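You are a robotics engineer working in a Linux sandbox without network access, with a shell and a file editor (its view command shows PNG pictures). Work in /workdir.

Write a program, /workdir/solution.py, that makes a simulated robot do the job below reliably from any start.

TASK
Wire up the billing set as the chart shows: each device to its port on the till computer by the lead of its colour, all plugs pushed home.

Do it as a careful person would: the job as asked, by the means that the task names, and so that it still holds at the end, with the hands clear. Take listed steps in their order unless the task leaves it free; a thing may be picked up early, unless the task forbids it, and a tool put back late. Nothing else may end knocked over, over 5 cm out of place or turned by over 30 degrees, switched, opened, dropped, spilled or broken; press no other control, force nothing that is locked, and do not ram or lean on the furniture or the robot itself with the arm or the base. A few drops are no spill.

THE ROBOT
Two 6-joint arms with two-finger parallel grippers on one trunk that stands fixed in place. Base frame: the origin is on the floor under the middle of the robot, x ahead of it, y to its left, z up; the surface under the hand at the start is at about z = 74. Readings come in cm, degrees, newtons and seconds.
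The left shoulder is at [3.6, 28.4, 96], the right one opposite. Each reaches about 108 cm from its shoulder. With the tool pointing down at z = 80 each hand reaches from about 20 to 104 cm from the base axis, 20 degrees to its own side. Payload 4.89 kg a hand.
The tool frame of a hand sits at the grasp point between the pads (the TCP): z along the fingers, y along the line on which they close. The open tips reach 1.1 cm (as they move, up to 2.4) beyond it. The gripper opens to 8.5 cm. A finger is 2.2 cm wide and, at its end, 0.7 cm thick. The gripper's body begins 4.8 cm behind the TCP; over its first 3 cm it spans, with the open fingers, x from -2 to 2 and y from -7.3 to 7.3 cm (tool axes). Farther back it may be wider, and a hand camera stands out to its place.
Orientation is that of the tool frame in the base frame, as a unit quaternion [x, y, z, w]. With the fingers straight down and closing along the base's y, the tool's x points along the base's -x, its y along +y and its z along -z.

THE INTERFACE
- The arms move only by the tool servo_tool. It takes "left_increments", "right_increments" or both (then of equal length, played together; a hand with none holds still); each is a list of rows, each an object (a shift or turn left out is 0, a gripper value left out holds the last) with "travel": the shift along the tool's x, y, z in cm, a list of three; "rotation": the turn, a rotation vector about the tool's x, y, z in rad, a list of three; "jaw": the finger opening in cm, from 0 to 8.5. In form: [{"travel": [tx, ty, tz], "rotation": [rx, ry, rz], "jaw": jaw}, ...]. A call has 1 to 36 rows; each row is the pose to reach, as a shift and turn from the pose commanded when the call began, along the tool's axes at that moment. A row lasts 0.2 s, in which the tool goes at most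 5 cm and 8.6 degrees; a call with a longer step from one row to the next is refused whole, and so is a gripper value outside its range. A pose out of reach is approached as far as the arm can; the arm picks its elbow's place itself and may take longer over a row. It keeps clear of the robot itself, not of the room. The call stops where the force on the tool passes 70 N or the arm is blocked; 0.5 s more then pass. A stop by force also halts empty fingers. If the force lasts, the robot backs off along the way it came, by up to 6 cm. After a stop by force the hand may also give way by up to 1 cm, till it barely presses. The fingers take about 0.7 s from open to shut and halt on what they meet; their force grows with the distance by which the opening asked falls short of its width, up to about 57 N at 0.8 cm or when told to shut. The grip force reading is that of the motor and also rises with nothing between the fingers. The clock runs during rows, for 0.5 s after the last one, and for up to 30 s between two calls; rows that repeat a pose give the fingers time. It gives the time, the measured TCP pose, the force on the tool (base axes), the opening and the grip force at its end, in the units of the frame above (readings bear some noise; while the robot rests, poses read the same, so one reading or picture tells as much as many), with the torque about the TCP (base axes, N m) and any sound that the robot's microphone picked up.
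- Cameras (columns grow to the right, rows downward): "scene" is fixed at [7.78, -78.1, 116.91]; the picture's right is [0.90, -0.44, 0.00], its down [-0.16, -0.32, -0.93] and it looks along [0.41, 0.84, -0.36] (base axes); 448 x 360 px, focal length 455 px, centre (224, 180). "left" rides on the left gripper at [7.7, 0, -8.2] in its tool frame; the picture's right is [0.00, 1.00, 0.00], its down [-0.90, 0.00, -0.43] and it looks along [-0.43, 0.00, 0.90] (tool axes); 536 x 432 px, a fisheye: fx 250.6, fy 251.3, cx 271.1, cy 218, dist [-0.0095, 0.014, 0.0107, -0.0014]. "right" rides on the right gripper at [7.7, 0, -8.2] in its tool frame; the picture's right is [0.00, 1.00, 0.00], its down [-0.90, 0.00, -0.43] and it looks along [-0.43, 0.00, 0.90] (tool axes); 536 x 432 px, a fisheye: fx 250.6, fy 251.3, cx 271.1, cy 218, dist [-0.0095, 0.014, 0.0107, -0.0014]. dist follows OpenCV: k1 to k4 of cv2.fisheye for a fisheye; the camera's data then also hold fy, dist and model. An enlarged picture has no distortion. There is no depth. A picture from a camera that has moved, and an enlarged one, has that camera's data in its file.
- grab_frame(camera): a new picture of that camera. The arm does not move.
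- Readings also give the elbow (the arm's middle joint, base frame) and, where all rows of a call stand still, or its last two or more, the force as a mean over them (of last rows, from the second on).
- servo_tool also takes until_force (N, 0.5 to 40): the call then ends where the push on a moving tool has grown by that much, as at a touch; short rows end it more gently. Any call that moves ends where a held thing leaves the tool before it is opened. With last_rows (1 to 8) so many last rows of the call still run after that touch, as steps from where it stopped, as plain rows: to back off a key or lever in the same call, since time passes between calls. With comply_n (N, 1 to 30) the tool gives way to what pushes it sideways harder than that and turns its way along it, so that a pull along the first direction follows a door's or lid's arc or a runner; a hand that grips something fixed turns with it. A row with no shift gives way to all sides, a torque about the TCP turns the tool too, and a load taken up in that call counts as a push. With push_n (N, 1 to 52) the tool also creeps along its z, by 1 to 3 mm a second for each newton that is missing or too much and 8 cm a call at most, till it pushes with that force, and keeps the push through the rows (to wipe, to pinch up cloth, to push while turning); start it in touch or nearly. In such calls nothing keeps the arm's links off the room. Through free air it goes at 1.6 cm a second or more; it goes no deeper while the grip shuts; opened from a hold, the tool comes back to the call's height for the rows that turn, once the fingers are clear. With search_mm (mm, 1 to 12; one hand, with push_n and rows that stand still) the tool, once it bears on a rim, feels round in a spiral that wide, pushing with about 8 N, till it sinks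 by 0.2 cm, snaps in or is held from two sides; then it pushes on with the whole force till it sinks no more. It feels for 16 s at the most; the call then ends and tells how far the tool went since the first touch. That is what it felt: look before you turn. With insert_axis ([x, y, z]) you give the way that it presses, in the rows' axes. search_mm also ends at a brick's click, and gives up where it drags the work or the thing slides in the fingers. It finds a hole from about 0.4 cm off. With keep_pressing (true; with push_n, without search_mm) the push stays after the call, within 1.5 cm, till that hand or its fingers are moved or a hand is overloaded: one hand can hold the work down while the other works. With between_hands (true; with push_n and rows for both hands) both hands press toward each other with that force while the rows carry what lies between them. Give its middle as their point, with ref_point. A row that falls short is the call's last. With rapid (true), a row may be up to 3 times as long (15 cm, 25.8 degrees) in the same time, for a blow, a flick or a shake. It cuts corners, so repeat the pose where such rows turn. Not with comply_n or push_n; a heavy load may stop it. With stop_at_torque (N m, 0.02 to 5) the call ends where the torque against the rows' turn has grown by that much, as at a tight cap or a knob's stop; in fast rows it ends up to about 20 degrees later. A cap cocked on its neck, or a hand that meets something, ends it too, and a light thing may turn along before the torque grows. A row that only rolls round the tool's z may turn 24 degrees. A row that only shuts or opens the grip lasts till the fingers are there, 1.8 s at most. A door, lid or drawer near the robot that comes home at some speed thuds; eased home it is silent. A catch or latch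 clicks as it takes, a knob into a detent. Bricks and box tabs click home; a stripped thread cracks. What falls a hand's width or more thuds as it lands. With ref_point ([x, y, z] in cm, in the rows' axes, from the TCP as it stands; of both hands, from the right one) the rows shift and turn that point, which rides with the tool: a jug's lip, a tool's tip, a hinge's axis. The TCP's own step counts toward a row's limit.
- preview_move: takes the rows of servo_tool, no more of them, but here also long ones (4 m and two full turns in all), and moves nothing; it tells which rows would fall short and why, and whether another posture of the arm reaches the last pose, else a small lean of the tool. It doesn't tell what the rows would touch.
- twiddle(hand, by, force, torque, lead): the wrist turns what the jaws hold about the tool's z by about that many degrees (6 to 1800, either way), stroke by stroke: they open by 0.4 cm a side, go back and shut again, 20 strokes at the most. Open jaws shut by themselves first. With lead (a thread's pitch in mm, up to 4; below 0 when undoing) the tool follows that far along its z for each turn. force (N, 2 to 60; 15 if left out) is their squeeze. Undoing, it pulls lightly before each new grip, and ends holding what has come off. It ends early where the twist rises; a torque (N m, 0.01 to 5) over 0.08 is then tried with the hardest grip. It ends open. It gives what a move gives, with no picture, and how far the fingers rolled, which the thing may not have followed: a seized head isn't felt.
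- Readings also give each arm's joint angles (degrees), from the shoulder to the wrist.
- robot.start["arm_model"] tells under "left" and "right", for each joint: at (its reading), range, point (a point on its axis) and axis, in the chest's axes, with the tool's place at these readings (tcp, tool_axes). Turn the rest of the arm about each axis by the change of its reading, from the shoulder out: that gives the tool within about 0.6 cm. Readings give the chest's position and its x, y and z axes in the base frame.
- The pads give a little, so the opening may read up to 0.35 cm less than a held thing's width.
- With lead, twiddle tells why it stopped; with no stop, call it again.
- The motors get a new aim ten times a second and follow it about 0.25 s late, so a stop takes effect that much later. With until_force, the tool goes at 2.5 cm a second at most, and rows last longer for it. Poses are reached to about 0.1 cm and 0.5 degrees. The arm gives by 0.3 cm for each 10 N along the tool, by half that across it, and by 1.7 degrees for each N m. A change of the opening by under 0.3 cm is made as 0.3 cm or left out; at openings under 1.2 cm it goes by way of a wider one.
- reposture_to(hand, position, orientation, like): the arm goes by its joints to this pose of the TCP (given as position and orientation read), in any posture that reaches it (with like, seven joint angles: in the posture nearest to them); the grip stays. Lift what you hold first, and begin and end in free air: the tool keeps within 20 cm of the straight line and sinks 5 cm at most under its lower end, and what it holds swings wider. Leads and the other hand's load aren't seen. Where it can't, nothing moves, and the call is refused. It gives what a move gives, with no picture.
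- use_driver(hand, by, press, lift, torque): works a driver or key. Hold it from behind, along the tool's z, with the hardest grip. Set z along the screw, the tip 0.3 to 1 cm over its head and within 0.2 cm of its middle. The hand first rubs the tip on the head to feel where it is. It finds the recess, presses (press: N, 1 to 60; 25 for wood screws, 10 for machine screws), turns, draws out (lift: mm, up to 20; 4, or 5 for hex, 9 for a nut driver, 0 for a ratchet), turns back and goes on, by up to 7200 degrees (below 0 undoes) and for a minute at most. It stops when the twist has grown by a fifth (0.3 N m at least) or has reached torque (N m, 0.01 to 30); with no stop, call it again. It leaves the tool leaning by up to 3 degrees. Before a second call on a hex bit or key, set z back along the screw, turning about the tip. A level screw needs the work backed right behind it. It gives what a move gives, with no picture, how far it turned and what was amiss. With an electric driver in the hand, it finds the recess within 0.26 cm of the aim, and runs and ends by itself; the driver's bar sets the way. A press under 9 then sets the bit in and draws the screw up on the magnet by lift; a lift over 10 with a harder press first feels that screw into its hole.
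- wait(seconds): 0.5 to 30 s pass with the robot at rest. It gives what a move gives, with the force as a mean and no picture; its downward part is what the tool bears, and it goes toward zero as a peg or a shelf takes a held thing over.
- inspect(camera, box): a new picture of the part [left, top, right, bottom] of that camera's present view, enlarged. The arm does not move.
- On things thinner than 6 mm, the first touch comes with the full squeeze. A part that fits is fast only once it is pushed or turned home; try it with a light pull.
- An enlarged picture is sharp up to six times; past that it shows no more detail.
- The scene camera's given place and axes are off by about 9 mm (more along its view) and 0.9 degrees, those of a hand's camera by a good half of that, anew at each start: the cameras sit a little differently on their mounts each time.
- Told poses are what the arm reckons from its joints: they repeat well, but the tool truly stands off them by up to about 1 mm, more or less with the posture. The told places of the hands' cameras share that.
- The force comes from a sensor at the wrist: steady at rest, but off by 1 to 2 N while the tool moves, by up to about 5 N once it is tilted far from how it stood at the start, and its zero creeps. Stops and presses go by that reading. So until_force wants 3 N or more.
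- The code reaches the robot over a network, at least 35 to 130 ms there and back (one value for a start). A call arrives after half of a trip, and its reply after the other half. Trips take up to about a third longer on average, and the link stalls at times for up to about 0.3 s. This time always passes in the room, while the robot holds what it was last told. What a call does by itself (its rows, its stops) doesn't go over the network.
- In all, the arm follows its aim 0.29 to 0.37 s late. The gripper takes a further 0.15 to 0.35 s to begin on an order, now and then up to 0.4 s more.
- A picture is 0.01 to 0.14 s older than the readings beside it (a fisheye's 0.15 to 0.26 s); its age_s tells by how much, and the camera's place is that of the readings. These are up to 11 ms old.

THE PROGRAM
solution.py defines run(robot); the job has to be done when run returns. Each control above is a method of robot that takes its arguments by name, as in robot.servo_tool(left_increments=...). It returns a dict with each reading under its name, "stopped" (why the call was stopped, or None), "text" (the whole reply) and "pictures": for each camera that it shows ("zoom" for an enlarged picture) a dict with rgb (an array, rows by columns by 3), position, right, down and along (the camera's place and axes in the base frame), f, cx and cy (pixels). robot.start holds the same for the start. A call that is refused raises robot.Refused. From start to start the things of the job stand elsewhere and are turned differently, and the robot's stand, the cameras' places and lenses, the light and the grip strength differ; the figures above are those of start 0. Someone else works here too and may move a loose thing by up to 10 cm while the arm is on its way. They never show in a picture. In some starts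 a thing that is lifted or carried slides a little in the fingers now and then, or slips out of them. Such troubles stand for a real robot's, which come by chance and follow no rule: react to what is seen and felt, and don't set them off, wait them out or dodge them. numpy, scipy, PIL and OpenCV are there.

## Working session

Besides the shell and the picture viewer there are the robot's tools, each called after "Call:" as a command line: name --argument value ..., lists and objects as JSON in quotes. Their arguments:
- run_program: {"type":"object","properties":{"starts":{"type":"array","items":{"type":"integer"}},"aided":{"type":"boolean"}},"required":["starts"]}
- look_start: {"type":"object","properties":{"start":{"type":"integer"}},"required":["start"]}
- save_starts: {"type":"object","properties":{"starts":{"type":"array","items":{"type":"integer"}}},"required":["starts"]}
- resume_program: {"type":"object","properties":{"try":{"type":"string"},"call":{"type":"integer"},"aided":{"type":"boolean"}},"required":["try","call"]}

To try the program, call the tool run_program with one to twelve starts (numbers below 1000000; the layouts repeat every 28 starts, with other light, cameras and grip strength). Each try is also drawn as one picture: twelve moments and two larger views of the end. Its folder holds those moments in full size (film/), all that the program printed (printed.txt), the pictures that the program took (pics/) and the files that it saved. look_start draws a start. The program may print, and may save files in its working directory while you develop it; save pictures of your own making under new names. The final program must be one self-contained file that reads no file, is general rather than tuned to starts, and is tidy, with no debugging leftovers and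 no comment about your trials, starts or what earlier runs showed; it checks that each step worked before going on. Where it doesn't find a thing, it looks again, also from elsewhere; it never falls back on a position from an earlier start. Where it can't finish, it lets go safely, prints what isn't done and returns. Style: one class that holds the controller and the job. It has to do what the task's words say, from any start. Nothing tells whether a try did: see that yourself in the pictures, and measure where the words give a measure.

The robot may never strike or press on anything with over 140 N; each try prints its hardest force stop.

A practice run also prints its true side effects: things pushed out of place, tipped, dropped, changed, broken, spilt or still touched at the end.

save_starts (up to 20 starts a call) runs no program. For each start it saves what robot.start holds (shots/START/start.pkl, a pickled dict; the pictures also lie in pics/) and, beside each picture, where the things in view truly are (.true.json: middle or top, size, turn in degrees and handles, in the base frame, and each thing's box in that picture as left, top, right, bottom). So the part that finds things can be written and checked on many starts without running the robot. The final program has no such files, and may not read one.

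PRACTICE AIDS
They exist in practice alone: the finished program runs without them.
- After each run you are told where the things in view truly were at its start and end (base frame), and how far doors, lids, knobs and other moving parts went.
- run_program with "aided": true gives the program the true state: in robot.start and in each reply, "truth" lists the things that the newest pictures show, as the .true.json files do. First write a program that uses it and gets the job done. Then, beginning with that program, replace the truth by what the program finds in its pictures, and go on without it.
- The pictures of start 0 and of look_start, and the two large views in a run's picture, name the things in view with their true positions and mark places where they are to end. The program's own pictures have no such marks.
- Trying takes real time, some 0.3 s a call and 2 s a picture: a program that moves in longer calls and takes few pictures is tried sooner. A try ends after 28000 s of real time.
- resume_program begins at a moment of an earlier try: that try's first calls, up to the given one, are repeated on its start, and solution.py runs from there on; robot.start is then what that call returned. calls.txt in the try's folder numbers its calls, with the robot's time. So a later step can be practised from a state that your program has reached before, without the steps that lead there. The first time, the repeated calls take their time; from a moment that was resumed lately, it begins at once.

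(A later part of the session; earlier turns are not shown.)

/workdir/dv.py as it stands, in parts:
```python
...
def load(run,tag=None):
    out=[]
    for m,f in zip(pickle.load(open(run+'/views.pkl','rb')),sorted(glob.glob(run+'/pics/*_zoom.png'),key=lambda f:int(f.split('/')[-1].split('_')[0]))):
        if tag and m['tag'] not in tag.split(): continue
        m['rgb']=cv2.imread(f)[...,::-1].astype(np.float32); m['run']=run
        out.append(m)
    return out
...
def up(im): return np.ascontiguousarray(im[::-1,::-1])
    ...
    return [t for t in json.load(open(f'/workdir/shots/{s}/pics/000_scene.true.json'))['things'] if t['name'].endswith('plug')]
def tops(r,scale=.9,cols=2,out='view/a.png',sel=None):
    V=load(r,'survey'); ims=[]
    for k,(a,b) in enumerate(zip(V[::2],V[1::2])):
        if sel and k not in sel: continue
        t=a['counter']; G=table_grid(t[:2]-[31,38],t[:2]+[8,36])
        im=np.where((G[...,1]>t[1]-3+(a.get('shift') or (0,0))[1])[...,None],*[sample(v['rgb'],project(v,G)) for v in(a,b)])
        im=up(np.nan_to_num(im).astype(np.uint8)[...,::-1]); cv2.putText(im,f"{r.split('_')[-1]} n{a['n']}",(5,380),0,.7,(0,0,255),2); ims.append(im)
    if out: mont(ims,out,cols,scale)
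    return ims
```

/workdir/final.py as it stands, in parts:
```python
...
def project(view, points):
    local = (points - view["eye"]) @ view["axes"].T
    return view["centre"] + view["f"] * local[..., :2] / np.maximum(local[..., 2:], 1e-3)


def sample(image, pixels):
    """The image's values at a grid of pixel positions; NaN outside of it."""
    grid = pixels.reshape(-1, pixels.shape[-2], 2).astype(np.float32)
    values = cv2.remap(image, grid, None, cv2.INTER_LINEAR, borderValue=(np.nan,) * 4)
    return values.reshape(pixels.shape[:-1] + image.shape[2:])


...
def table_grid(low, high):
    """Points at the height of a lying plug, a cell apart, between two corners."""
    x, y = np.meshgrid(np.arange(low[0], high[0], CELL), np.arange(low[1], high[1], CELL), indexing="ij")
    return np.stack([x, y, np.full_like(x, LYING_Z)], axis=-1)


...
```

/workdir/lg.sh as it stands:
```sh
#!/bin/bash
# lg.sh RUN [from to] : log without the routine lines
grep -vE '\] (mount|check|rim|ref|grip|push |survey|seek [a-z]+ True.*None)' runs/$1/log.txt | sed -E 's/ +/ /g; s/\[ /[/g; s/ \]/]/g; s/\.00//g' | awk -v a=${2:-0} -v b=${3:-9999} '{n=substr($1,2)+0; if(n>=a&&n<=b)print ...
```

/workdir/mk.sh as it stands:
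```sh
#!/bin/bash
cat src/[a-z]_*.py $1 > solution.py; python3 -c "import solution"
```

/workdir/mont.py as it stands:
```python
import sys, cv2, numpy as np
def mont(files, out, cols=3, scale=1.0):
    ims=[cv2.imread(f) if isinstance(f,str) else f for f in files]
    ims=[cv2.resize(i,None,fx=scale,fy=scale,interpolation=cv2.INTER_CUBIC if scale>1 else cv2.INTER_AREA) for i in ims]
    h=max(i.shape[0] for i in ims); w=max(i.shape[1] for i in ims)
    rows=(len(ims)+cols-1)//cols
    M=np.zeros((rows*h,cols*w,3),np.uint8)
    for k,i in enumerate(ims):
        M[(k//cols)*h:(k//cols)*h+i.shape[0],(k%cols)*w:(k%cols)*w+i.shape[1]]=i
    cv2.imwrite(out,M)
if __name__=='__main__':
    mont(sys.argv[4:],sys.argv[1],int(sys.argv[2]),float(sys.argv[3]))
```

Call:
run_program --starts '[172,173,174,175,176,177,178,179,180,181,182,185]'

```text
start 172: the program ran to its end; ended at 500 s after 353 calls; force stops 0; side effects: none; picture: runs/040_start172/film.png
truly, at the start (base frame, cm): blue lead middle [47.6, 15.5, 74.4]; blue plug middle [37.6, 35.1, 74.5], turned -148.0 degrees; blue plug middle [55.2, -5.2, 74.5], turned 19.0 degrees; red lead middle [33.2, -3.9, 74.3]; red plug middle [31.0, 18.1, 74.5], turned 10.0 degrees; red plug middle [34.2, -26.0, 74.5], turned -179.0 degrees; green lead middle [43.6, 7.5, 74.5]; green plug middle [49.8, 28.2, 74.6], turned -5.0 degrees; green plug middle [29.9, -8.7, 74.6], turned 113.0 degrees; yellow lead middle [34.1, 9.4, 74.4]; yellow plug middle [34.4, 31.6, 74.7], turned -1.0 degrees; yellow plug middle [35.2, -12.9, 74.8], turned -175.0 degrees; white lead middle [38.8, -1.4, 74.3]; white plug middle [37.9, 20.8, 74.6], turned 2.0 degrees; white plug middle [39.7, -23.4, 74.6], turned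 -178.0 degrees; price display middle [64.2, -9.9, 83.0], turned -90.0 degrees
truly, at the end (base frame, cm): blue lead middle [45.1, 20.4, 75.2]; blue plug middle [54.7, 33.3, 76.2], turned 90.0 degrees; blue plug middle [55.1, 9.2, 76.2], turned 90.0 degrees; red lead middle [45.3, 18.8, 75.1]; red plug middle [58.1, 20.8, 76.2], turned -91.0 degrees; red plug middle [55.1, 13.2, 76.2], turned -90.0 degrees; green lead middle [45.3, -5.7, 74.9]; green plug middle [55.1, 1.1, 76.2], turned -90.0 degrees; green plug middle [58.1, -10.0, 76.2], turned -88.0 degrees; yellow lead middle [44.4, -11.0, 74.9]; yellow plug middle [55.3, -2.9, 76.2], turned -90.0 degrees; yellow plug middle [56.3, -18.4, 76.2], turned -90.0 degrees; white lead middle [46.9, -10.7, 75.4]; white plug middle [55.1, 5.1, 76.2], turned -89.0 degrees; white plug middle [55.6, -26.1, 76.2], turned -89.0 degrees; back panel middle [46.7, 50.3, 79.4], turned -90.0 degrees

start 173: the program ran to its end; ended at 602 s after 399 calls; force stops 0; side effects: none; picture: runs/040_start173/film.png
truly, at the start (base frame, cm): blue lead middle [46.9, -6.8, 74.3]; blue plug middle [45.4, 15.2, 74.5], turned 4.0 degrees; blue plug middle [48.3, -28.9, 74.5], turned -176.0 degrees; red lead middle [27.5, -16.9, 74.3]; red plug middle [28.7, 5.2, 74.5], turned -3.0 degrees; red plug middle [26.5, -38.9, 74.5], turned 177.0 degrees; green lead middle [44.4, -18.9, 74.3]; green plug middle [44.0, 3.2, 74.6], turned 2.0 degrees; green plug middle [44.3, -41.0, 74.6], turned 179.0 degrees; yellow lead middle [34.5, -8.9, 74.3]; yellow plug middle [32.2, 13.2, 74.7], turned -1.0 degrees; yellow plug middle [38.0, -30.9, 74.7], turned -174.0 degrees; white lead middle [36.1, -5.9, 74.4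]; white plug middle [38.2, 16.1, 74.6], turned -5.0 degrees; white plug middle [33.8, -27.9, 74.6], turned -179.0 degrees; power supply middle [54.7, -41.3, 76.4], turned -94.0 degrees
truly, at the end (base frame, cm): blue lead middle [39.5, 6.3, 74.9]; blue plug middle [49.5, 18.3, 76.2], turned -87.0 degrees; blue plug middle [50.1, -5.6, 76.2], turned -90.0 degrees; red lead middle [40.3, 3.8, 75.1]; red plug middle [53.1, 5.8, 76.2], turned -91.0 degrees; red plug middle [50.1, -1.6, 76.2], turned -90.0 degrees; green lead middle [40.3, -18.6, 74.9]; green plug middle [50.1, -13.6, 76.2], turned -91.0 degrees; green plug middle [53.1, -24.9, 76.2], turned -90.0 degrees; yellow lead middle [39.5, -27.0, 75.1]; yellow plug middle [50.3, -17.6, 76.2], turned -90.0 degrees; yellow plug middle [51.3, -33.4, 76.2], turned -90.0 degrees; white lead middle [41.8, -25.4, 75.2]; white plug middle [50.1, -9.7, 76.2], turned -89.0 degrees; white plug middle [50.5, -41.0, 76.2], turned -95.0 degrees; slotted upright middle [53.5, 30.8, 86.2], turned -90.0 degrees

start 174: the program ran to its end; ended at 604 s after 405 calls; force stops 0; side effects: none; picture: runs/040_start174/film.png
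truly, at the start (base frame, cm): blue lead middle [44.5, 4.8, 74.3]; blue plug middle [40.6, 26.5, 74.5], turned 9.0 degrees; blue plug middle [48.2, -16.9, 74.5], turned -171.0 degrees; red lead middle [27.3, -6.8, 74.3]; red plug middle [27.0, 15.3, 74.5], turned 1.0 degrees; red plug middle [27.8, -28.9, 74.5], turned -179.0 degrees; green lead middle [44.1, -1.3, 74.4]; green plug middle [45.5, 20.3, 74.6], turned 12.0 degrees; green plug middle [42.2, -22.6, 74.6], turned -170.0 degrees; yellow lead middle [32.3, 7.5, 74.3]; yellow plug middle [34.5, 29.7, 74.7], turned -6.0 degrees; yellow plug middle [30.1, -14.7, 74.7], turned 174.0 degrees; white lead middle [44.6, -5.5, 74.3]; white plug middle [40.9, 16.3, 74.6], turned 9.0 degrees; white plug middle [47.7, -27.5, 74.6], turned -171.0 degrees; bar code reader middle [59.1, 15.8, 80.7], turned -90.0 degrees
truly, at the end (base frame, cm): blue lead middle [43.3, 11.9, 74.9]; blue plug middle [49.7, 28.1, 76.2], turned -89.0 degrees; blue plug middle [50.1, 4.3, 76.2], turned -90.0 degrees; red lead middle [40.3, 13.9, 74.9]; red plug middle [53.1, 15.8, 76.2], turned -90.0 degrees; red plug middle [50.1, 8.4, 76.1], turned -90.0 degrees; green lead middle [40.4, -10.8, 75.0]; green plug middle [50.1, -3.7, 76.2], turned -90.0 degrees; green plug middle [53.1, -14.9, 76.2], turned -89.0 degrees; yellow lead middle [39.4, -16.3, 75.0]; yellow plug middle [50.3, -7.7, 76.2], turned -90.0 degrees; yellow plug middle [51.3, -23.4, 76.2], turned -90.0 degrees; white lead middle [43.4, -14.7, 74.7]; white plug middle [50.1, 0.4, 76.2], turned -90.0 degrees; white plug middle [50.5, -32.0, 76.2], turned -90.0 degrees; slotted upright middle [53.5, 40.8, 86.2], turned -90.0 degrees

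start 175: the program ran to its end; ended at 478 s after 355 calls; force stops 0; side effects: none; picture: runs/040_start175/film.png
truly, at the start (base frame, cm): blue lead middle [37.8, 5.8, 74.3]; blue plug middle [37.3, 27.9, 74.5], turned 1.0 degrees; blue plug middle [38.2, -16.2, 74.5], turned -179.0 degrees; red lead middle [29.8, -4.8, 74.3]; red plug middle [28.6, 17.3, 74.5], turned 3.0 degrees; red plug middle [31.1, -26.8, 74.5], turned -177.0 degrees; green lead middle [46.6, -7.7, 74.3]; green plug middle [48.2, 14.3, 74.6], turned -4.0 degrees; green plug middle [45.1, -29.8, 74.6], turned 176.0 degrees; yellow lead middle [27.4, 6.2, 74.3]; yellow plug middle [26.6, 28.5, 74.7], turned 2.0 degrees; yellow plug middle [28.2, -16.0, 74.7], turned -178.0 degrees; white lead middle [41.3, -4.1, 74.3]; white plug middle [42.2, 18.0, 74.6], turned -2.0 degrees; white plug middle [40.4, -26.2, 74.6], turned 178.0 degrees; price display middle [59.2, -14.9, 83.0], turned -90.0 degrees
truly, at the end (base frame, cm): blue lead middle [43.0, 12.2, 74.9]; blue plug middle [49.5, 28.5, 76.2], turned -91.0 degrees; blue plug middle [50.1, 4.3, 76.2], turned -90.0 degrees; red lead middle [40.3, 14.1, 75.0]; red plug middle [53.1, 16.3, 76.2], turned -91.0 degrees; red plug middle [50.1, 8.3, 76.2], turned -90.0 degrees; green lead middle [40.3, -10.3, 75.0]; green plug middle [50.1, -3.8, 76.2], turned -90.0 degrees; green plug middle [53.1, -14.9, 76.2], turned -89.0 degrees; yellow lead middle [39.3, -16.4, 75.1]; yellow plug middle [50.3, -7.8, 76.2], turned -90.0 degrees; yellow plug middle [51.3, -23.4, 76.2], turned -90.0 degrees; white lead middle [43.3, -13.9, 74.8]; white plug middle [50.1, 0.3, 76.2], turned -90.0 degrees; white plug middle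 [50.6, -31.3, 76.2], turned -92.0 degrees; slotted upright middle [53.5, 40.8, 86.2], turned -90.0 degrees

start 176: the program ran to its end; ended at 527 s after 356 calls; force stops 0; side effects: none; picture: runs/040_start176/film.png
truly, at the start (base frame, cm): blue lead middle [47.9, -1.9, 74.3]; blue plug middle [45.7, 20.0, 74.5], turned 6.0 degrees; blue plug middle [51.3, -23.7, 74.6], turned -172.0 degrees; red lead middle [33.4, -10.8, 74.3]; red plug middle [30.6, 11.1, 74.5], turned 8.0 degrees; red plug middle [36.4, -32.7, 74.5], turned -172.0 degrees; green lead middle [50.1, -13.2, 74.3]; green plug middle [53.4, 8.6, 74.6], turned -8.0 degrees; green plug middle [47.9, -35.2, 74.6], turned 177.0 degrees; yellow lead middle [48.1, -2.7, 74.4]; yellow plug middle [52.7, 18.8, 74.7], turned -3.0 degrees; yellow plug middle [44.7, -24.4, 74.7], turned -177.0 degrees; white lead middle [39.4, -10.9, 74.3]; white plug middle [37.9, 11.2, 74.6], turned 4.0 degrees; white plug middle [40.7, -32.9, 74.6], turned -176.0 degrees; receipt printer middle [62.7, 21.8, 79.3], turned -90.0 degrees
truly, at the end (base frame, cm): blue lead middle [44.8, 11.7, 74.9]; blue plug middle [54.9, 23.3, 76.2], turned -91.0 degrees; blue plug middle [55.1, -0.7, 76.2], turned -91.0 degrees; red lead middle [45.3, 8.9, 75.1]; red plug middle [58.1, 10.8, 76.2], turned -90.0 degrees; red plug middle [55.1, 3.3, 76.2], turned -90.0 degrees; green lead middle [46.1, -12.0, 74.9]; green plug middle [55.1, -8.7, 76.2], turned -91.0 degrees; green plug middle [58.1, -19.9, 76.2], turned -89.0 degrees; yellow lead middle [44.4, -20.7, 74.9]; yellow plug middle [55.3, -12.7, 76.2], turned -91.0 degrees; yellow plug middle [56.3, -28.4, 76.2], turned -89.0 degrees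; white lead middle [47.0, -20.8, 75.4]; white plug middle [55.1, -4.8, 76.2], turned -89.0 degrees; white plug middle [55.6, -36.4, 76.2], turned -90.0 degrees; back panel middle [46.7, 40.3, 79.4], turned -90.0 degrees

start 177: the program ran to its end; ended at 696 s after 470 calls; force stops 0; side effects: none; picture: runs/040_start177/film.png
truly, at the start (base frame, cm): blue lead middle [44.0, 1.7, 74.3]; blue plug middle [40.4, 23.4, 74.5], turned 8.0 degrees; blue plug middle [47.6, -20.1, 74.5], turned -171.0 degrees; red lead middle [27.7, -6.2, 74.3]; red plug middle [25.6, 15.8, 74.5], turned 6.0 degrees; red plug middle [29.9, -28.2, 74.5], turned -174.0 degrees; green lead middle [43.3, -7.5, 74.3]; green plug middle [43.1, 14.5, 74.6], turned -3.0 degrees; green plug middle [44.6, -29.6, 74.6], turned -178.0 degrees; yellow lead middle [32.3, 4.9, 74.3]; yellow plug middle [33.5, 27.1, 74.7], turned -3.0 degrees; yellow plug middle [31.0, -17.4, 74.7], turned 177.0 degrees; white lead middle [37.2, -1.8, 74.3]; white plug middle [35.8, 20.3, 74.6], turned 4.0 degrees; white plug middle [38.5, -23.9, 74.6], turned -176.0 degrees; receipt printer middle [57.6, 26.8, 79.3], turned -90.0 degrees
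truly, at the end (base frame, cm): blue lead middle [40.0, 16.1, 74.8]; blue plug middle [49.8, 28.3, 76.2], turned -91.0 degrees; blue plug middle [50.1, 4.3, 76.2], turned -90.0 degrees; red lead middle [40.3, 13.7, 75.1]; red plug middle [53.1, 15.8, 76.2], turned -91.0 degrees; red plug middle [50.1, 8.3, 76.2], turned -90.0 degrees; green lead middle [40.3, -10.1, 74.9]; green plug middle [50.1, -3.7, 76.2], turned -91.0 degrees; green plug middle [53.1, -14.9, 76.2], turned -90.0 degrees; yellow lead middle [39.4, -16.3, 74.9]; yellow plug middle [50.3, -7.7, 76.2], turned -90.0 degrees; yellow plug middle [51.3, -23.4, 76.2], turned -90.0 degrees; white lead middle [42.4, -16.1, 75.5]; white plug middle [50.1, 0.2, 76.2], turned -89.0 degrees; white plug middle [50.6, -31.4, 76.2], turned -91.0 degrees; slotted upright middle [53.5, 40.8, 86.2], turned -90.0 degrees

start 178: the program ran to its end; ended at 488 s after 347 calls; force stops 0; side effects: none; picture: runs/040_start178/film.png
truly, at the start (base frame, cm): blue lead middle [42.1, 17.6, 74.3]; blue plug middle [38.6, 39.4, 74.5], turned 9.0 degrees; blue plug middle [45.6, -4.3, 74.5], turned -171.0 degrees; red lead middle [26.5, 4.8, 74.3]; red plug middle [25.7, 26.9, 74.5], turned 2.0 degrees; red plug middle [27.5, -17.2, 74.5], turned -178.0 degrees; green lead middle [48.5, 5.0, 74.3]; green plug middle [51.0, 27.0, 74.6], turned -6.0 degrees; green plug middle [46.3, -17.0, 74.6], turned 174.0 degrees; yellow lead middle [31.5, 14.2, 74.3]; yellow plug middle [33.9, 36.3, 74.7], turned -6.0 degrees; yellow plug middle [29.2, -8.0, 74.7], turned 174.0 degrees; white lead middle [37.9, 6.2, 74.3]; white plug middle [36.6, 28.3, 74.6], turned 3.0 degrees; white plug middle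 [39.0, -15.9, 74.6], turned -177.0 degrees; slotted upright middle [53.5, 50.8, 86.2], turned -90.0 degrees
truly, at the end (base frame, cm): blue lead middle [42.9, 21.8, 75.0]; blue plug middle [49.0, 38.2, 76.2], turned -92.0 degrees; blue plug middle [50.1, 14.2, 76.2], turned -90.0 degrees; red lead middle [40.3, 23.8, 75.1]; red plug middle [53.1, 25.9, 76.2], turned -92.0 degrees; red plug middle [50.1, 18.2, 76.2], turned -90.0 degrees; green lead middle [40.4, -1.1, 74.9]; green plug middle [50.1, 6.2, 76.2], turned -90.0 degrees; green plug middle [53.1, -4.9, 76.2], turned -88.0 degrees; yellow lead middle [39.3, -6.5, 75.1]; yellow plug middle [50.3, 2.2, 76.2], turned -90.0 degrees; yellow plug middle [51.3, -13.4, 76.2], turned -89.0 degrees; white lead middle [43.2, -4.4, 74.7]; white plug middle [50.1, 10.2, 76.2], turned -90.0 degrees; white plug middle [50.6, -21.3, 76.2], turned -91.0 degrees; slotted upright middle [53.5, 50.8, 86.2], turned -90.0 degrees

start 179: the program ran to its end; ended at 562 s after 396 calls; force stops 0; side effects: none; picture: runs/040_start179/film.png
truly, at the start (base frame, cm): blue lead middle [51.6, 17.7, 74.3]; blue plug middle [54.2, 39.3, 74.5], turned -3.0 degrees; blue plug middle [42.4, -1.4, 74.6], turned 136.0 degrees; red lead middle [39.5, 6.5, 74.3]; red plug middle [38.0, 28.4, 74.5], turned 0.0 degrees; red plug middle [40.9, -15.4, 74.5], turned 179.0 degrees; green lead middle [52.6, 3.1, 74.4]; green plug middle [54.5, 24.9, 74.6], turned -12.0 degrees; green plug middle [52.6, -19.0, 74.6], turned 178.0 degrees; yellow lead middle [42.1, 14.2, 74.4]; yellow plug middle [45.0, 36.2, 74.7], turned -8.0 degrees; yellow plug middle [38.3, -7.7, 74.7], turned 174.0 degrees; white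 lead middle [51.2, 9.4, 74.3]; white plug middle [50.8, 31.5, 74.6], turned -1.0 degrees; white plug middle [47.2, -11.1, 74.7], turned 142.0 degrees; price display middle [69.2, -4.9, 83.0], turned -90.0 degrees
truly, at the end (base frame, cm): blue lead middle [52.8, 22.3, 75.0]; blue plug middle [59.7, 38.7, 76.2], turned -92.0 degrees; blue plug middle [60.0, 14.1, 76.2], turned -86.0 degrees; red lead middle [50.3, 24.1, 75.0]; red plug middle [63.1, 26.4, 76.2], turned -91.0 degrees; red plug middle [60.1, 18.3, 76.2], turned -90.0 degrees; green lead middle [51.2, 3.9, 74.9]; green plug middle [60.1, 6.2, 76.2], turned -90.0 degrees; green plug middle [63.0, -4.8, 76.2], turned -93.0 degrees; yellow lead middle [48.5, -6.2, 74.9]; yellow plug middle [60.3, 2.2, 76.2], turned -90.0 degrees; yellow plug middle [59.5, -13.8, 76.2], turned -90.0 degrees; white lead middle [54.0, -3.7, 75.1]; white plug middle [60.1, 10.3, 76.2], turned -90.0 degrees; white plug middle [60.6, -21.7, 76.2], turned -93.0 degrees; price fence middle [38.0, 55.3, 76.1], turned -90.0 degrees

start 180: the program ran to its end; ended at 499 s after 355 calls; force stops 0; side effects: none; picture: runs/040_start180/film.png
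truly, at the start (base frame, cm): blue lead middle [43.1, 7.6, 74.3]; blue plug middle [38.7, 29.3, 74.5], turned 12.0 degrees; blue plug middle [47.7, -14.0, 74.6], turned -167.0 degrees; red lead middle [26.6, -8.9, 74.3]; red plug middle [25.8, 13.2, 74.5], turned 2.0 degrees; red plug middle [27.6, -31.0, 74.5], turned -178.0 degrees; green lead middle [45.8, -1.5, 74.3]; green plug middle [44.4, 20.5, 74.6], turned 4.0 degrees; green plug middle [47.3, -23.6, 74.6], turned -176.0 degrees; yellow lead middle [36.1, 0.8, 74.4]; yellow plug middle [31.0, 22.4, 74.7], turned 9.0 degrees; yellow plug middle [39.5, -21.0, 74.7], turned 177.0 degrees; white lead middle [34.5, -7.3, 74.3]; white plug middle [35.6, 14.8, 74.6], turned -3.0 degrees; white plug middle [33.8, -29.3, 74.6], turned 178.0 degrees; bar code reader middle [58.1, 16.1, 80.7], turned -92.0 degrees
truly, at the end (base frame, cm): blue lead middle [40.3, 15.3, 74.9]; blue plug middle [49.9, 28.9, 76.2], turned -90.0 degrees; blue plug middle [50.1, 4.1, 76.2], turned -89.0 degrees; red lead middle [40.3, 14.1, 75.2]; red plug middle [53.1, 16.2, 76.2], turned -92.0 degrees; red plug middle [50.1, 8.2, 76.2], turned -90.0 degrees; green lead middle [42.5, -5.3, 75.0]; green plug middle [50.1, -3.8, 76.2], turned -91.0 degrees; green plug middle [53.1, -14.9, 76.2], turned -90.0 degrees; yellow lead middle [39.4, -15.9, 74.8]; yellow plug middle [50.3, -7.8, 76.2], turned -90.0 degrees; yellow plug middle [51.3, -23.4, 76.2], turned -90.0 degrees; white lead middle [41.9, -15.8, 75.4]; white plug middle [50.1, 0.1, 76.2], turned -89.0 degrees; white plug middle [50.6, -31.3, 76.2], turned -91.0 degrees; slotted upright middle [53.5, 40.8, 86.2], turned -90.0 degrees

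start 181: the program ran to its end; ended at 442 s after 343 calls; force stops 0; side effects: none; picture: runs/040_start181/film.png
truly, at the start (base frame, cm): blue lead middle [53.3, 9.8, 74.4]; blue plug middle [48.2, 31.3, 74.5], turned 13.0 degrees; blue plug middle [57.0, -11.9, 74.5], turned -174.0 degrees; red lead middle [35.0, 3.6, 74.3]; red plug middle [34.6, 25.7, 74.5], turned 1.0 degrees; red plug middle [35.5, -18.5, 74.5], turned -179.0 degrees; green lead middle [51.8, -1.0, 74.3]; green plug middle [53.6, 21.0, 74.9], turned -4.0 degrees; green plug middle [50.2, -23.1, 74.6], turned 175.0 degrees; yellow lead middle [40.0, -2.6, 74.3]; yellow plug middle [41.2, 19.7, 74.7], turned -3.0 degrees; yellow plug middle [38.9, -24.9, 74.7], turned 177.0 degrees; white lead middle [50.5, 11.1, 74.3]; white plug middle [57.0, 32.1, 74.6], turned -16.0 degrees; white plug middle [45.1, -10.2, 74.6], turned 167.0 degrees; bar code reader middle [68.9, 20.6, 80.7], turned -91.0 degrees
truly, at the end (base frame, cm): blue lead middle [53.0, 16.8, 75.1]; blue plug middle [59.5, 33.2, 76.2], turned -87.0 degrees; blue plug middle [60.1, 9.2, 76.1], turned -90.0 degrees; red lead middle [50.3, 18.7, 75.1]; red plug middle [63.1, 20.7, 76.2], turned -91.0 degrees; red plug middle [60.1, 13.1, 76.2], turned -90.0 degrees; green lead middle [52.3, -1.1, 74.9]; green plug middle [60.1, 1.1, 76.2], turned -90.0 degrees; green plug middle [63.1, -9.9, 76.2], turned -90.0 degrees; yellow lead middle [49.4, -11.7, 75.0]; yellow plug middle [60.3, -2.8, 76.2], turned -90.0 degrees; yellow plug middle [61.3, -18.8, 76.2], turned -88.0 degrees; white lead middle [53.4, -8.9, 75.1]; white plug middle [60.1, 5.2, 76.2], turned -90.0 degrees; white plug middle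 [60.6, -26.4, 76.2], turned -91.0 degrees; price fence middle [38.0, 50.3, 76.1], turned -90.0 degrees

start 182: the program ran to its end; ended at 504 s after 380 calls; force stops 0; side effects: none; picture: runs/040_start182/film.png
truly, at the start (base frame, cm): blue lead middle [44.2, 9.6, 74.3]; blue plug middle [42.0, 30.8, 74.5], turned -11.0 degrees; blue plug middle [50.8, -11.3, 74.5], turned -165.0 degrees; red lead middle [26.5, -4.9, 74.3]; red plug middle [26.6, 17.3, 74.5], turned 0.0 degrees; red plug middle [26.6, -26.9, 74.5], turned 180.0 degrees; green lead middle [42.7, -8.2, 74.3]; green plug middle [47.1, 13.4, 74.6], turned -17.0 degrees; green plug middle [40.4, -30.1, 74.6], turned 174.0 degrees; yellow lead middle [33.0, 8.6, 74.3]; yellow plug middle [36.6, 30.6, 74.7], turned -9.0 degrees; yellow plug middle [29.4, -13.4, 74.7], turned 171.0 degrees; white lead middle [41.3, -2.8, 74.4]; white plug middle [37.5, 18.9, 74.6], turned 13.0 degrees; white plug middle [47.0, -24.0, 74.6], turned -159.0 degrees; power supply middle [57.9, -31.4, 76.4], turned -90.0 degrees
truly, at the end (base frame, cm): blue lead middle [40.0, 17.2, 74.8]; blue plug middle [49.8, 28.4, 76.1], turned -88.0 degrees; blue plug middle [50.1, 4.3, 76.2], turned -90.0 degrees; red lead middle [40.3, 13.7, 75.1]; red plug middle [53.1, 16.0, 76.2], turned -90.0 degrees; red plug middle [50.1, 8.2, 76.2], turned -90.0 degrees; green lead middle [40.4, -10.8, 75.0]; green plug middle [50.1, -3.8, 76.2], turned -91.0 degrees; green plug middle [53.1, -14.9, 76.2], turned -89.0 degrees; yellow lead middle [39.3, -16.4, 75.1]; yellow plug middle [50.3, -7.8, 76.2], turned -90.0 degrees; yellow plug middle [51.3, -23.3, 76.2], turned -91.0 degrees; white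 lead middle [42.1, -15.8, 74.9]; white plug middle [50.1, 0.2, 76.2], turned -89.0 degrees; white plug middle [50.6, -31.4, 76.2], turned -91.0 degrees; slotted upright middle [53.5, 40.8, 86.2], turned -90.0 degrees

start 185: the program ran to its end; ended at 1601 s after 1164 calls; force stops 1, the hardest at 70 N; side effects: none; picture: runs/040_start185/film.png
truly, at the start (base frame, cm): blue lead middle [52.6, 11.7, 74.3]; blue plug middle [52.5, 33.8, 74.5], turned 0.0 degrees; blue plug middle [52.7, -10.4, 74.5], turned -180.0 degrees; red lead middle [32.3, 7.8, 74.3]; red plug middle [34.4, 29.8, 74.6], turned -10.0 degrees; red plug middle [31.6, -14.3, 74.5], turned 177.0 degrees; green lead middle [46.6, 2.7, 74.3]; green plug middle [49.1, 24.6, 74.6], turned -7.0 degrees; green plug middle [44.2, -19.2, 74.6], turned 176.0 degrees; yellow lead middle [33.4, 15.9, 74.3]; yellow plug middle [32.6, 38.2, 74.7], turned 1.0 degrees; yellow plug middle [33.9, -6.4, 74.7], turned -179.0 degrees; white lead middle [43.9, 11.2, 74.4]; white plug middle [41.5, 33.2, 74.6], turned 6.0 degrees; white plug middle [46.3, -10.7, 74.7], turned -175.0 degrees; price display middle [64.2, -4.9, 83.0], turned -90.0 degrees
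truly, at the end (base frame, cm): blue lead middle [49.1, 22.9, 75.1]; blue plug middle [54.7, 38.3, 76.2], turned -90.0 degrees; blue plug middle [55.1, 14.9, 76.2], turned -89.0 degrees; red lead middle [45.4, 24.5, 75.0]; red plug middle [58.1, 26.0, 76.2], turned -92.0 degrees; red plug middle [55.1, 18.9, 76.2], turned -89.0 degrees; green lead middle [45.7, 1.2, 75.4]; green plug middle [55.0, 7.0, 76.2], turned -94.0 degrees; green plug middle [58.1, -4.9, 76.2], turned -90.0 degrees; yellow lead middle [40.0, -4.1, 74.7]; yellow plug middle [55.3, 3.0, 76.2], turned -92.0 degrees; yellow plug middle [45.3, -18.0, 74.8], turned -110.0 degrees; white lead middle [50.2, 5.5, 75.3]; white plug middle [55.0, 10.9, 76.2], turned -91.0 degrees; white plug middle [51.6, -8.3, 76.1], turned -165.0 degrees; back panel middle [46.7, 55.3, 79.4], turned -90.0 degrees
Not done: the yellow lead is not home in the card terminal.
```

View /workdir/runs/040_start185/film.png

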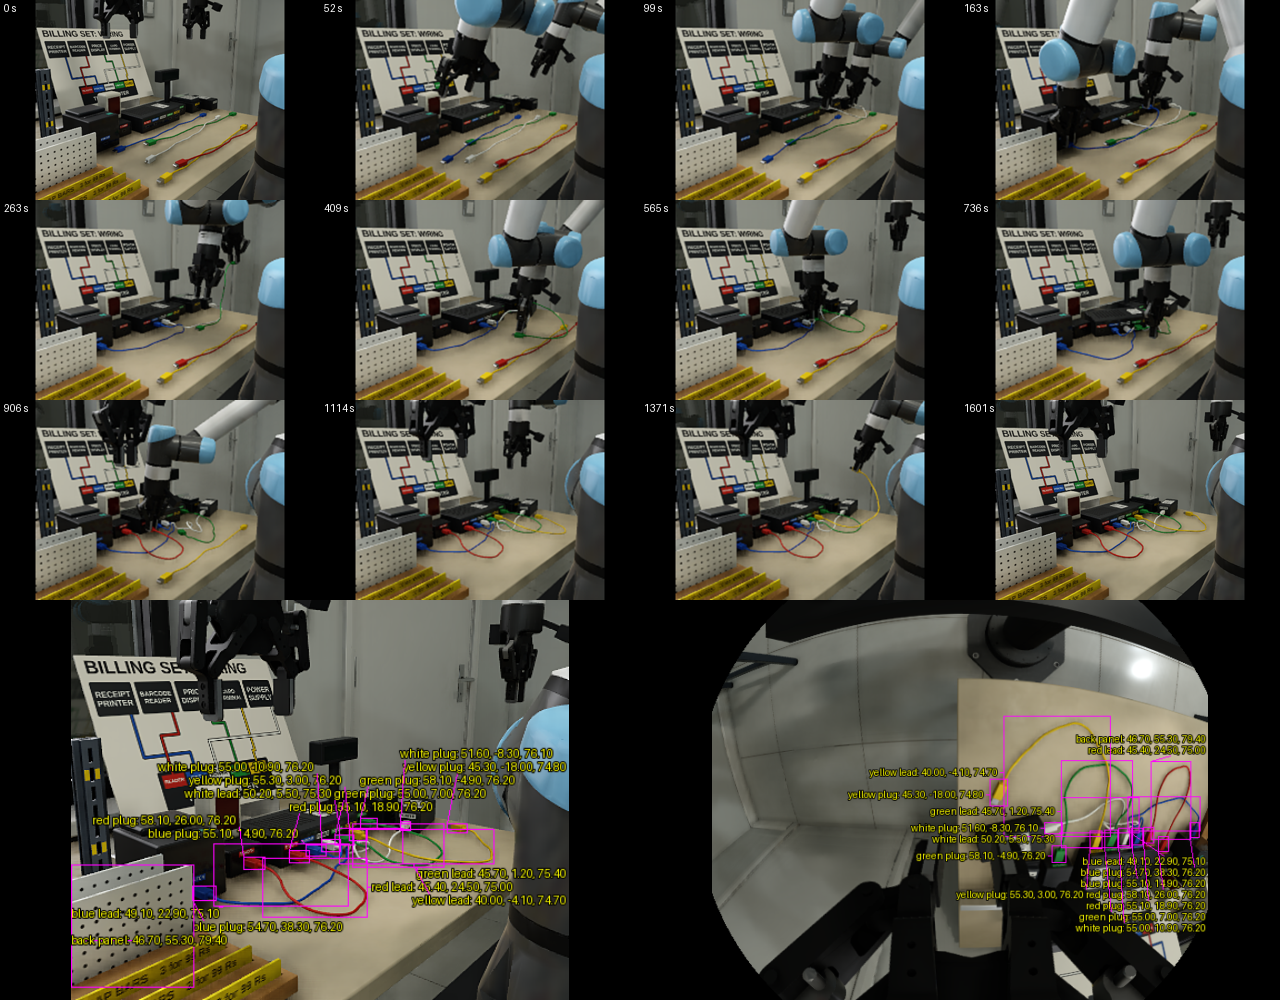

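```bash
cd /workdir && ./mk.sh && cat runs/040_*/printed.txt | sort | uniq -c; for r in runs/0[23]*; do s=${r##*start}; [ $((s%28)) -eq 17 ] && [ -f $r/log.txt ] && echo "$r $(tail -1 $r/log.txt | cut -c1-40) $(grep -oE 'order [a-z]+' $r/log.txt | head -4 | tr '\n' ' ')"; done
```

```text
      1 Not done: the yellow lead is not home in the card terminal.
runs/021_start45 [599 754s] END 9 order gbwry order gwbry order wgbry order gwbry 
runs/023_start17 [332 434s] END 10 order bwgry order wbgry order bgry order gry 
runs/024_start73 [739 1063s] END 8 order bwgry order wbgry order bgry order gry 
runs/027_start101 [648 1003s] END 10 order bwgry order wbgry order bgry order gry 
runs/028_start101 [5 740s] SHORT release  {left:([-0.99 -0 
runs/029_start101 [5 890s] SHORT release  {left:([-0.85 -0 
runs/031_start101 [11 744s] SHORT release  {left:([-0.47   
runs/032_start101 [333 442s] END 10 order bwgry order wbgry order bgry order gry 
runs/034_start129 [395 541s] END 10 order bwgry order bwgry order wgry order gry 
runs/034_start157 [1757 2796s] END 9 order bwgry order wbgry order bgry order gry 
runs/035_start157 [125 659s] END 10 order g 
runs/036_start157 [103 626s] END 10 order g 
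```

Call:
run_program --starts '[185]' --aided true

```text
start 185: the program ran to its end; ended at 598 s after 427 calls; force stops 0; side effects: none; picture: runs/041_start185/film.png
truly, at the start (base frame, cm): blue lead middle [52.6, 11.7, 74.3]; blue plug middle [52.5, 33.8, 74.5], turned 0.0 degrees; blue plug middle [52.7, -10.4, 74.5], turned -180.0 degrees; red lead middle [32.3, 7.8, 74.3]; red plug middle [34.4, 29.8, 74.6], turned -10.0 degrees; red plug middle [31.6, -14.3, 74.5], turned 177.0 degrees; green lead middle [46.6, 2.7, 74.3]; green plug middle [49.1, 24.6, 74.6], turned -7.0 degrees; green plug middle [44.2, -19.2, 74.6], turned 176.0 degrees; yellow lead middle [33.4, 15.9, 74.3]; yellow plug middle [32.6, 38.2, 74.7], turned 1.0 degrees; yellow plug middle [33.9, -6.4, 74.7], turned -179.0 degrees; white lead middle [43.9, 11.2, 74.4]; white plug middle [41.5, 33.2, 74.6], turned 6.0 degrees; white plug middle [46.3, -10.7, 74.7], turned -175.0 degrees; price display middle [64.2, -4.9, 83.0], turned -90.0 degrees
truly, at the end (base frame, cm): blue lead middle [49.2, 22.0, 75.1]; blue plug middle [54.8, 38.4, 76.2], turned -89.0 degrees; blue plug middle [55.1, 14.2, 76.3], turned -90.0 degrees; red lead middle [45.4, 23.9, 75.0]; red plug middle [58.1, 25.8, 76.2], turned -91.0 degrees; red plug middle [55.1, 18.2, 76.2], turned -90.0 degrees; green lead middle [45.3, -0.4, 75.1]; green plug middle [55.1, 6.2, 76.2], turned -90.0 degrees; green plug middle [58.1, -4.9, 76.2], turned -89.0 degrees; yellow lead middle [44.4, -6.5, 74.9]; yellow plug middle [55.3, 2.2, 76.2], turned -90.0 degrees; yellow plug middle [56.3, -13.4, 76.2], turned -90.0 degrees; white lead middle [47.3, -4.6, 75.0]; white plug middle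 [55.1, 10.2, 76.2], turned -91.0 degrees; white plug middle [54.9, -21.3, 76.2], turned -92.0 degrees; back panel middle [46.7, 55.3, 79.4], turned -90.0 degrees
```

```bash
cd /workdir && W=150 ./lg.sh 041_start185 0 300 | head -70; python3 - <<'E'
exec(open('/workdir/dv.py').read())
def tops2(r,sel,out='view/a.png',scale=.62,cols=3):
    V=load(r,'survey'); ims=[]
    for k,(a,b) in enumerate(zip(V[::2],V[1::2])):
        if k not in sel: continue
        t=a['counter']; G=table_grid(t[:2]-[31,38],t[:2]+[8,36])
        im=np.where((G[...,1]>(a['eye'][1]+b['eye'][1])/2)[...,None],*[sample(v['rgb'],project(v,G)) for v in(a,b)])
        im=up(np.nan_to_num(im).astype(np.uint8)[...,::-1]); cv2.putText(im,f"n{a['n']}",(5,380),0,.9,(0,0,255),2); ims.append(im)
    mont(ims,out,cols,scale)
tops2('runs/041_start185',range(9))
E
```

```text
[26 30s] order bwgry {g:w y:r}
[26 30s] plan blue 41.18 (right)
[28 34s] tug blue left [52.59 33.9 89.] 1.70 1 [46.01 36.29 98.03]
[34 41s] grasp blue () {left:(2.81 77.09)}
[44 54s] seek white True 0.95 [53.48 -20.6 -1.05] 0.03 [53.47 -21.32 0.82]
[47 58s] order wbgry {g:bw y:r}
[47 58s] plan white 1.04 (left right)
[55 68s] grasp white () {left:(1.32 76.77) right:(1.27 77.03)}
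[57 68s] lift white () 0
[62 77s] RIM white device 0.55 white [0.03 -0.67]
[108 134s] order bgry {g:bw y:r}
[108 134s] plan blue 0 (left right)
[118 143s] lift blue () 0
[162 205s] seek blue True 0.95 [56.24 38.46 -3.43] 0.01 [56.54 38.61 0.78]
[166 209s] order gry {b:w w:b g:bw y:r}
[166 209s] plan green 8.02 (right)
[177 224s] look for green left ([49.12 24.4 89.]) [49.22 24.57 82.]
[177 224s] haul green right 7 [30.39 -20.73 -113.07] 21 [44.69 12.85 66.93]
[182 242s] look for green left ([49.52 11.43 58.]) [44.69 12.85 66.93]
[182 242s] haul green right 11.51 [48.39 -26.73 -91.6] 30 [49.26 4.25 88.4]
[188 262s] look for green left ([45.09 4. 84.]) [49.26 4.25 88.4]
[188 262s] haul green right 20.94 None None [45.09 4. 84.]
[191 266s] NOT SEEN CLOSE left green [45.09 4. 84.]
[191 266s] LAY DOWN green right [0.59 0. -2.14 0.] [44.42 -19.14 -91.66] 44.57
[196 281s] SHORT release {right:([0.2 0.41 0.82] [1.5 -11.5 -20.4])}
[197 285s] SHORT find_set {left:([0.05 -0.02 -0.02] [-1.1 -1. -0.1]) right:([-0.14 -0.36 -1.13] [0.1 -0.1 0.9])}
[203 289s] order rgy {b:w w:bg y:r}
[203 289s] plan red 1.31 (left right)
[211 298s] grasp red () {left:(1.73 77.02) right:(1.68 76.69)}
[213 298s] lift red () 0
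[255 354s] order yg {b:rw w:bg}
[255 354s] plan yellow 3.10 (right)
[266 368s] look for yellow left ([32.62 37.7 94.]) [32.59 38.1 94.]
[266 368s] haul yellow right 2.05 [36.39 -11.73 -85.53] 5 [32.98 31.83 94.47]
[271 376s] look for yellow left ([32.89 31.77 94.]) [32.98 31.83 94.47]
[271 376s] haul yellow right 0 None None [32.89 31.77 94.]
[278 385s] lift yellow () 0
```

View /workdir/view/a.png

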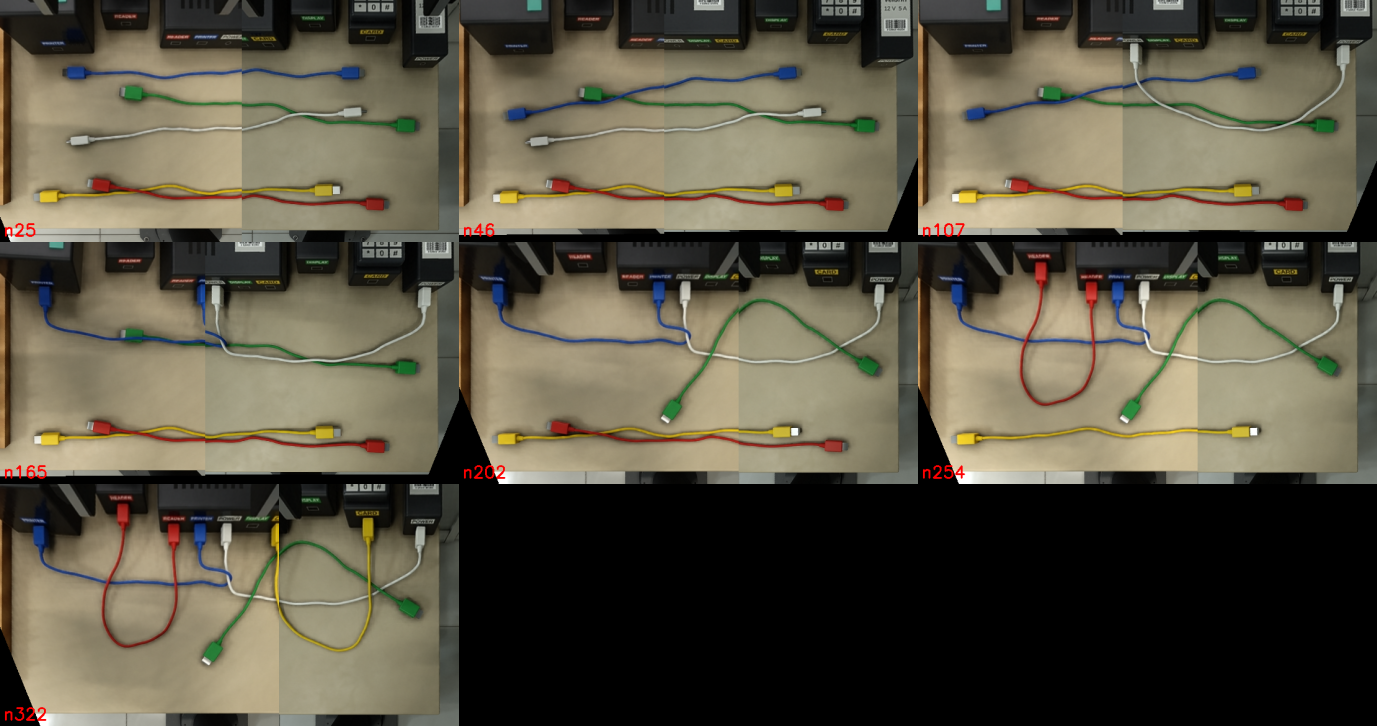

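```bash
cd /workdir && for r in runs/02[7-9]_* runs/03[2-7]_* runs/039_* runs/041_*; do awk -v r=${r#runs/} '/\] haul/{h=$0; c=$6+0; if(c>=15){p=1; print r, $1, $4, $5, $6, (index($0,"None")?"stay":"go"); next}} p&&!/look for|\] ref|\] grasp/{print "      ->", substr($0,1,70); p=0}' $r/log.txt; done | cut -c1-100 | head -50
```

```text
027_start101 [181 green right 20.90 stay
      -> [184 273s] NOT SEEN CLOSE left green [45.3   5.01 99.  ]
027_start101 [186 green right 20.95 stay
      -> [189 281s] NOT SEEN CLOSE left green [45.3   5.01 99.  ]
027_start101 [191 green right 20.93 stay
      -> [194 290s] NOT SEEN CLOSE left green [45.6   4.97 87.  ]
027_start101 [196 green right 20.87 stay
      -> [199 298s] NOT SEEN CLOSE left green [45.3   5.04 99.  ]
027_start101 [201 green right 20.91 stay
      -> [204 306s] NOT SEEN CLOSE left green [45.6   4.97 87.  ]
027_start102 [174 white right 20.70 stay
      -> [181 252s] lift white (blue) 0.00
034_start157 [172 green right 28.55 go
034_start157 [178 green right 20.90 stay
      -> [181 263s] NOT SEEN CLOSE left green [45.97  3.22 68.  ]
034_start157 [183 green right 20.96 stay
      -> [186 269s] NOT SEEN CLOSE left green [45.94  3.22 69.  ]
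034_start157 [188 green right 20.95 stay
      -> [191 276s] NOT SEEN CLOSE left green [45.94  3.19 69.  ]
034_start157 [193 green right 20.98 stay
      -> [196 283s] NOT SEEN CLOSE left green [45.94  3.19 65.  ]
041_start185 [188 green right 20.94 stay
      -> [191 266s] NOT SEEN CLOSE left green [45.09  4.   84.  ]
```

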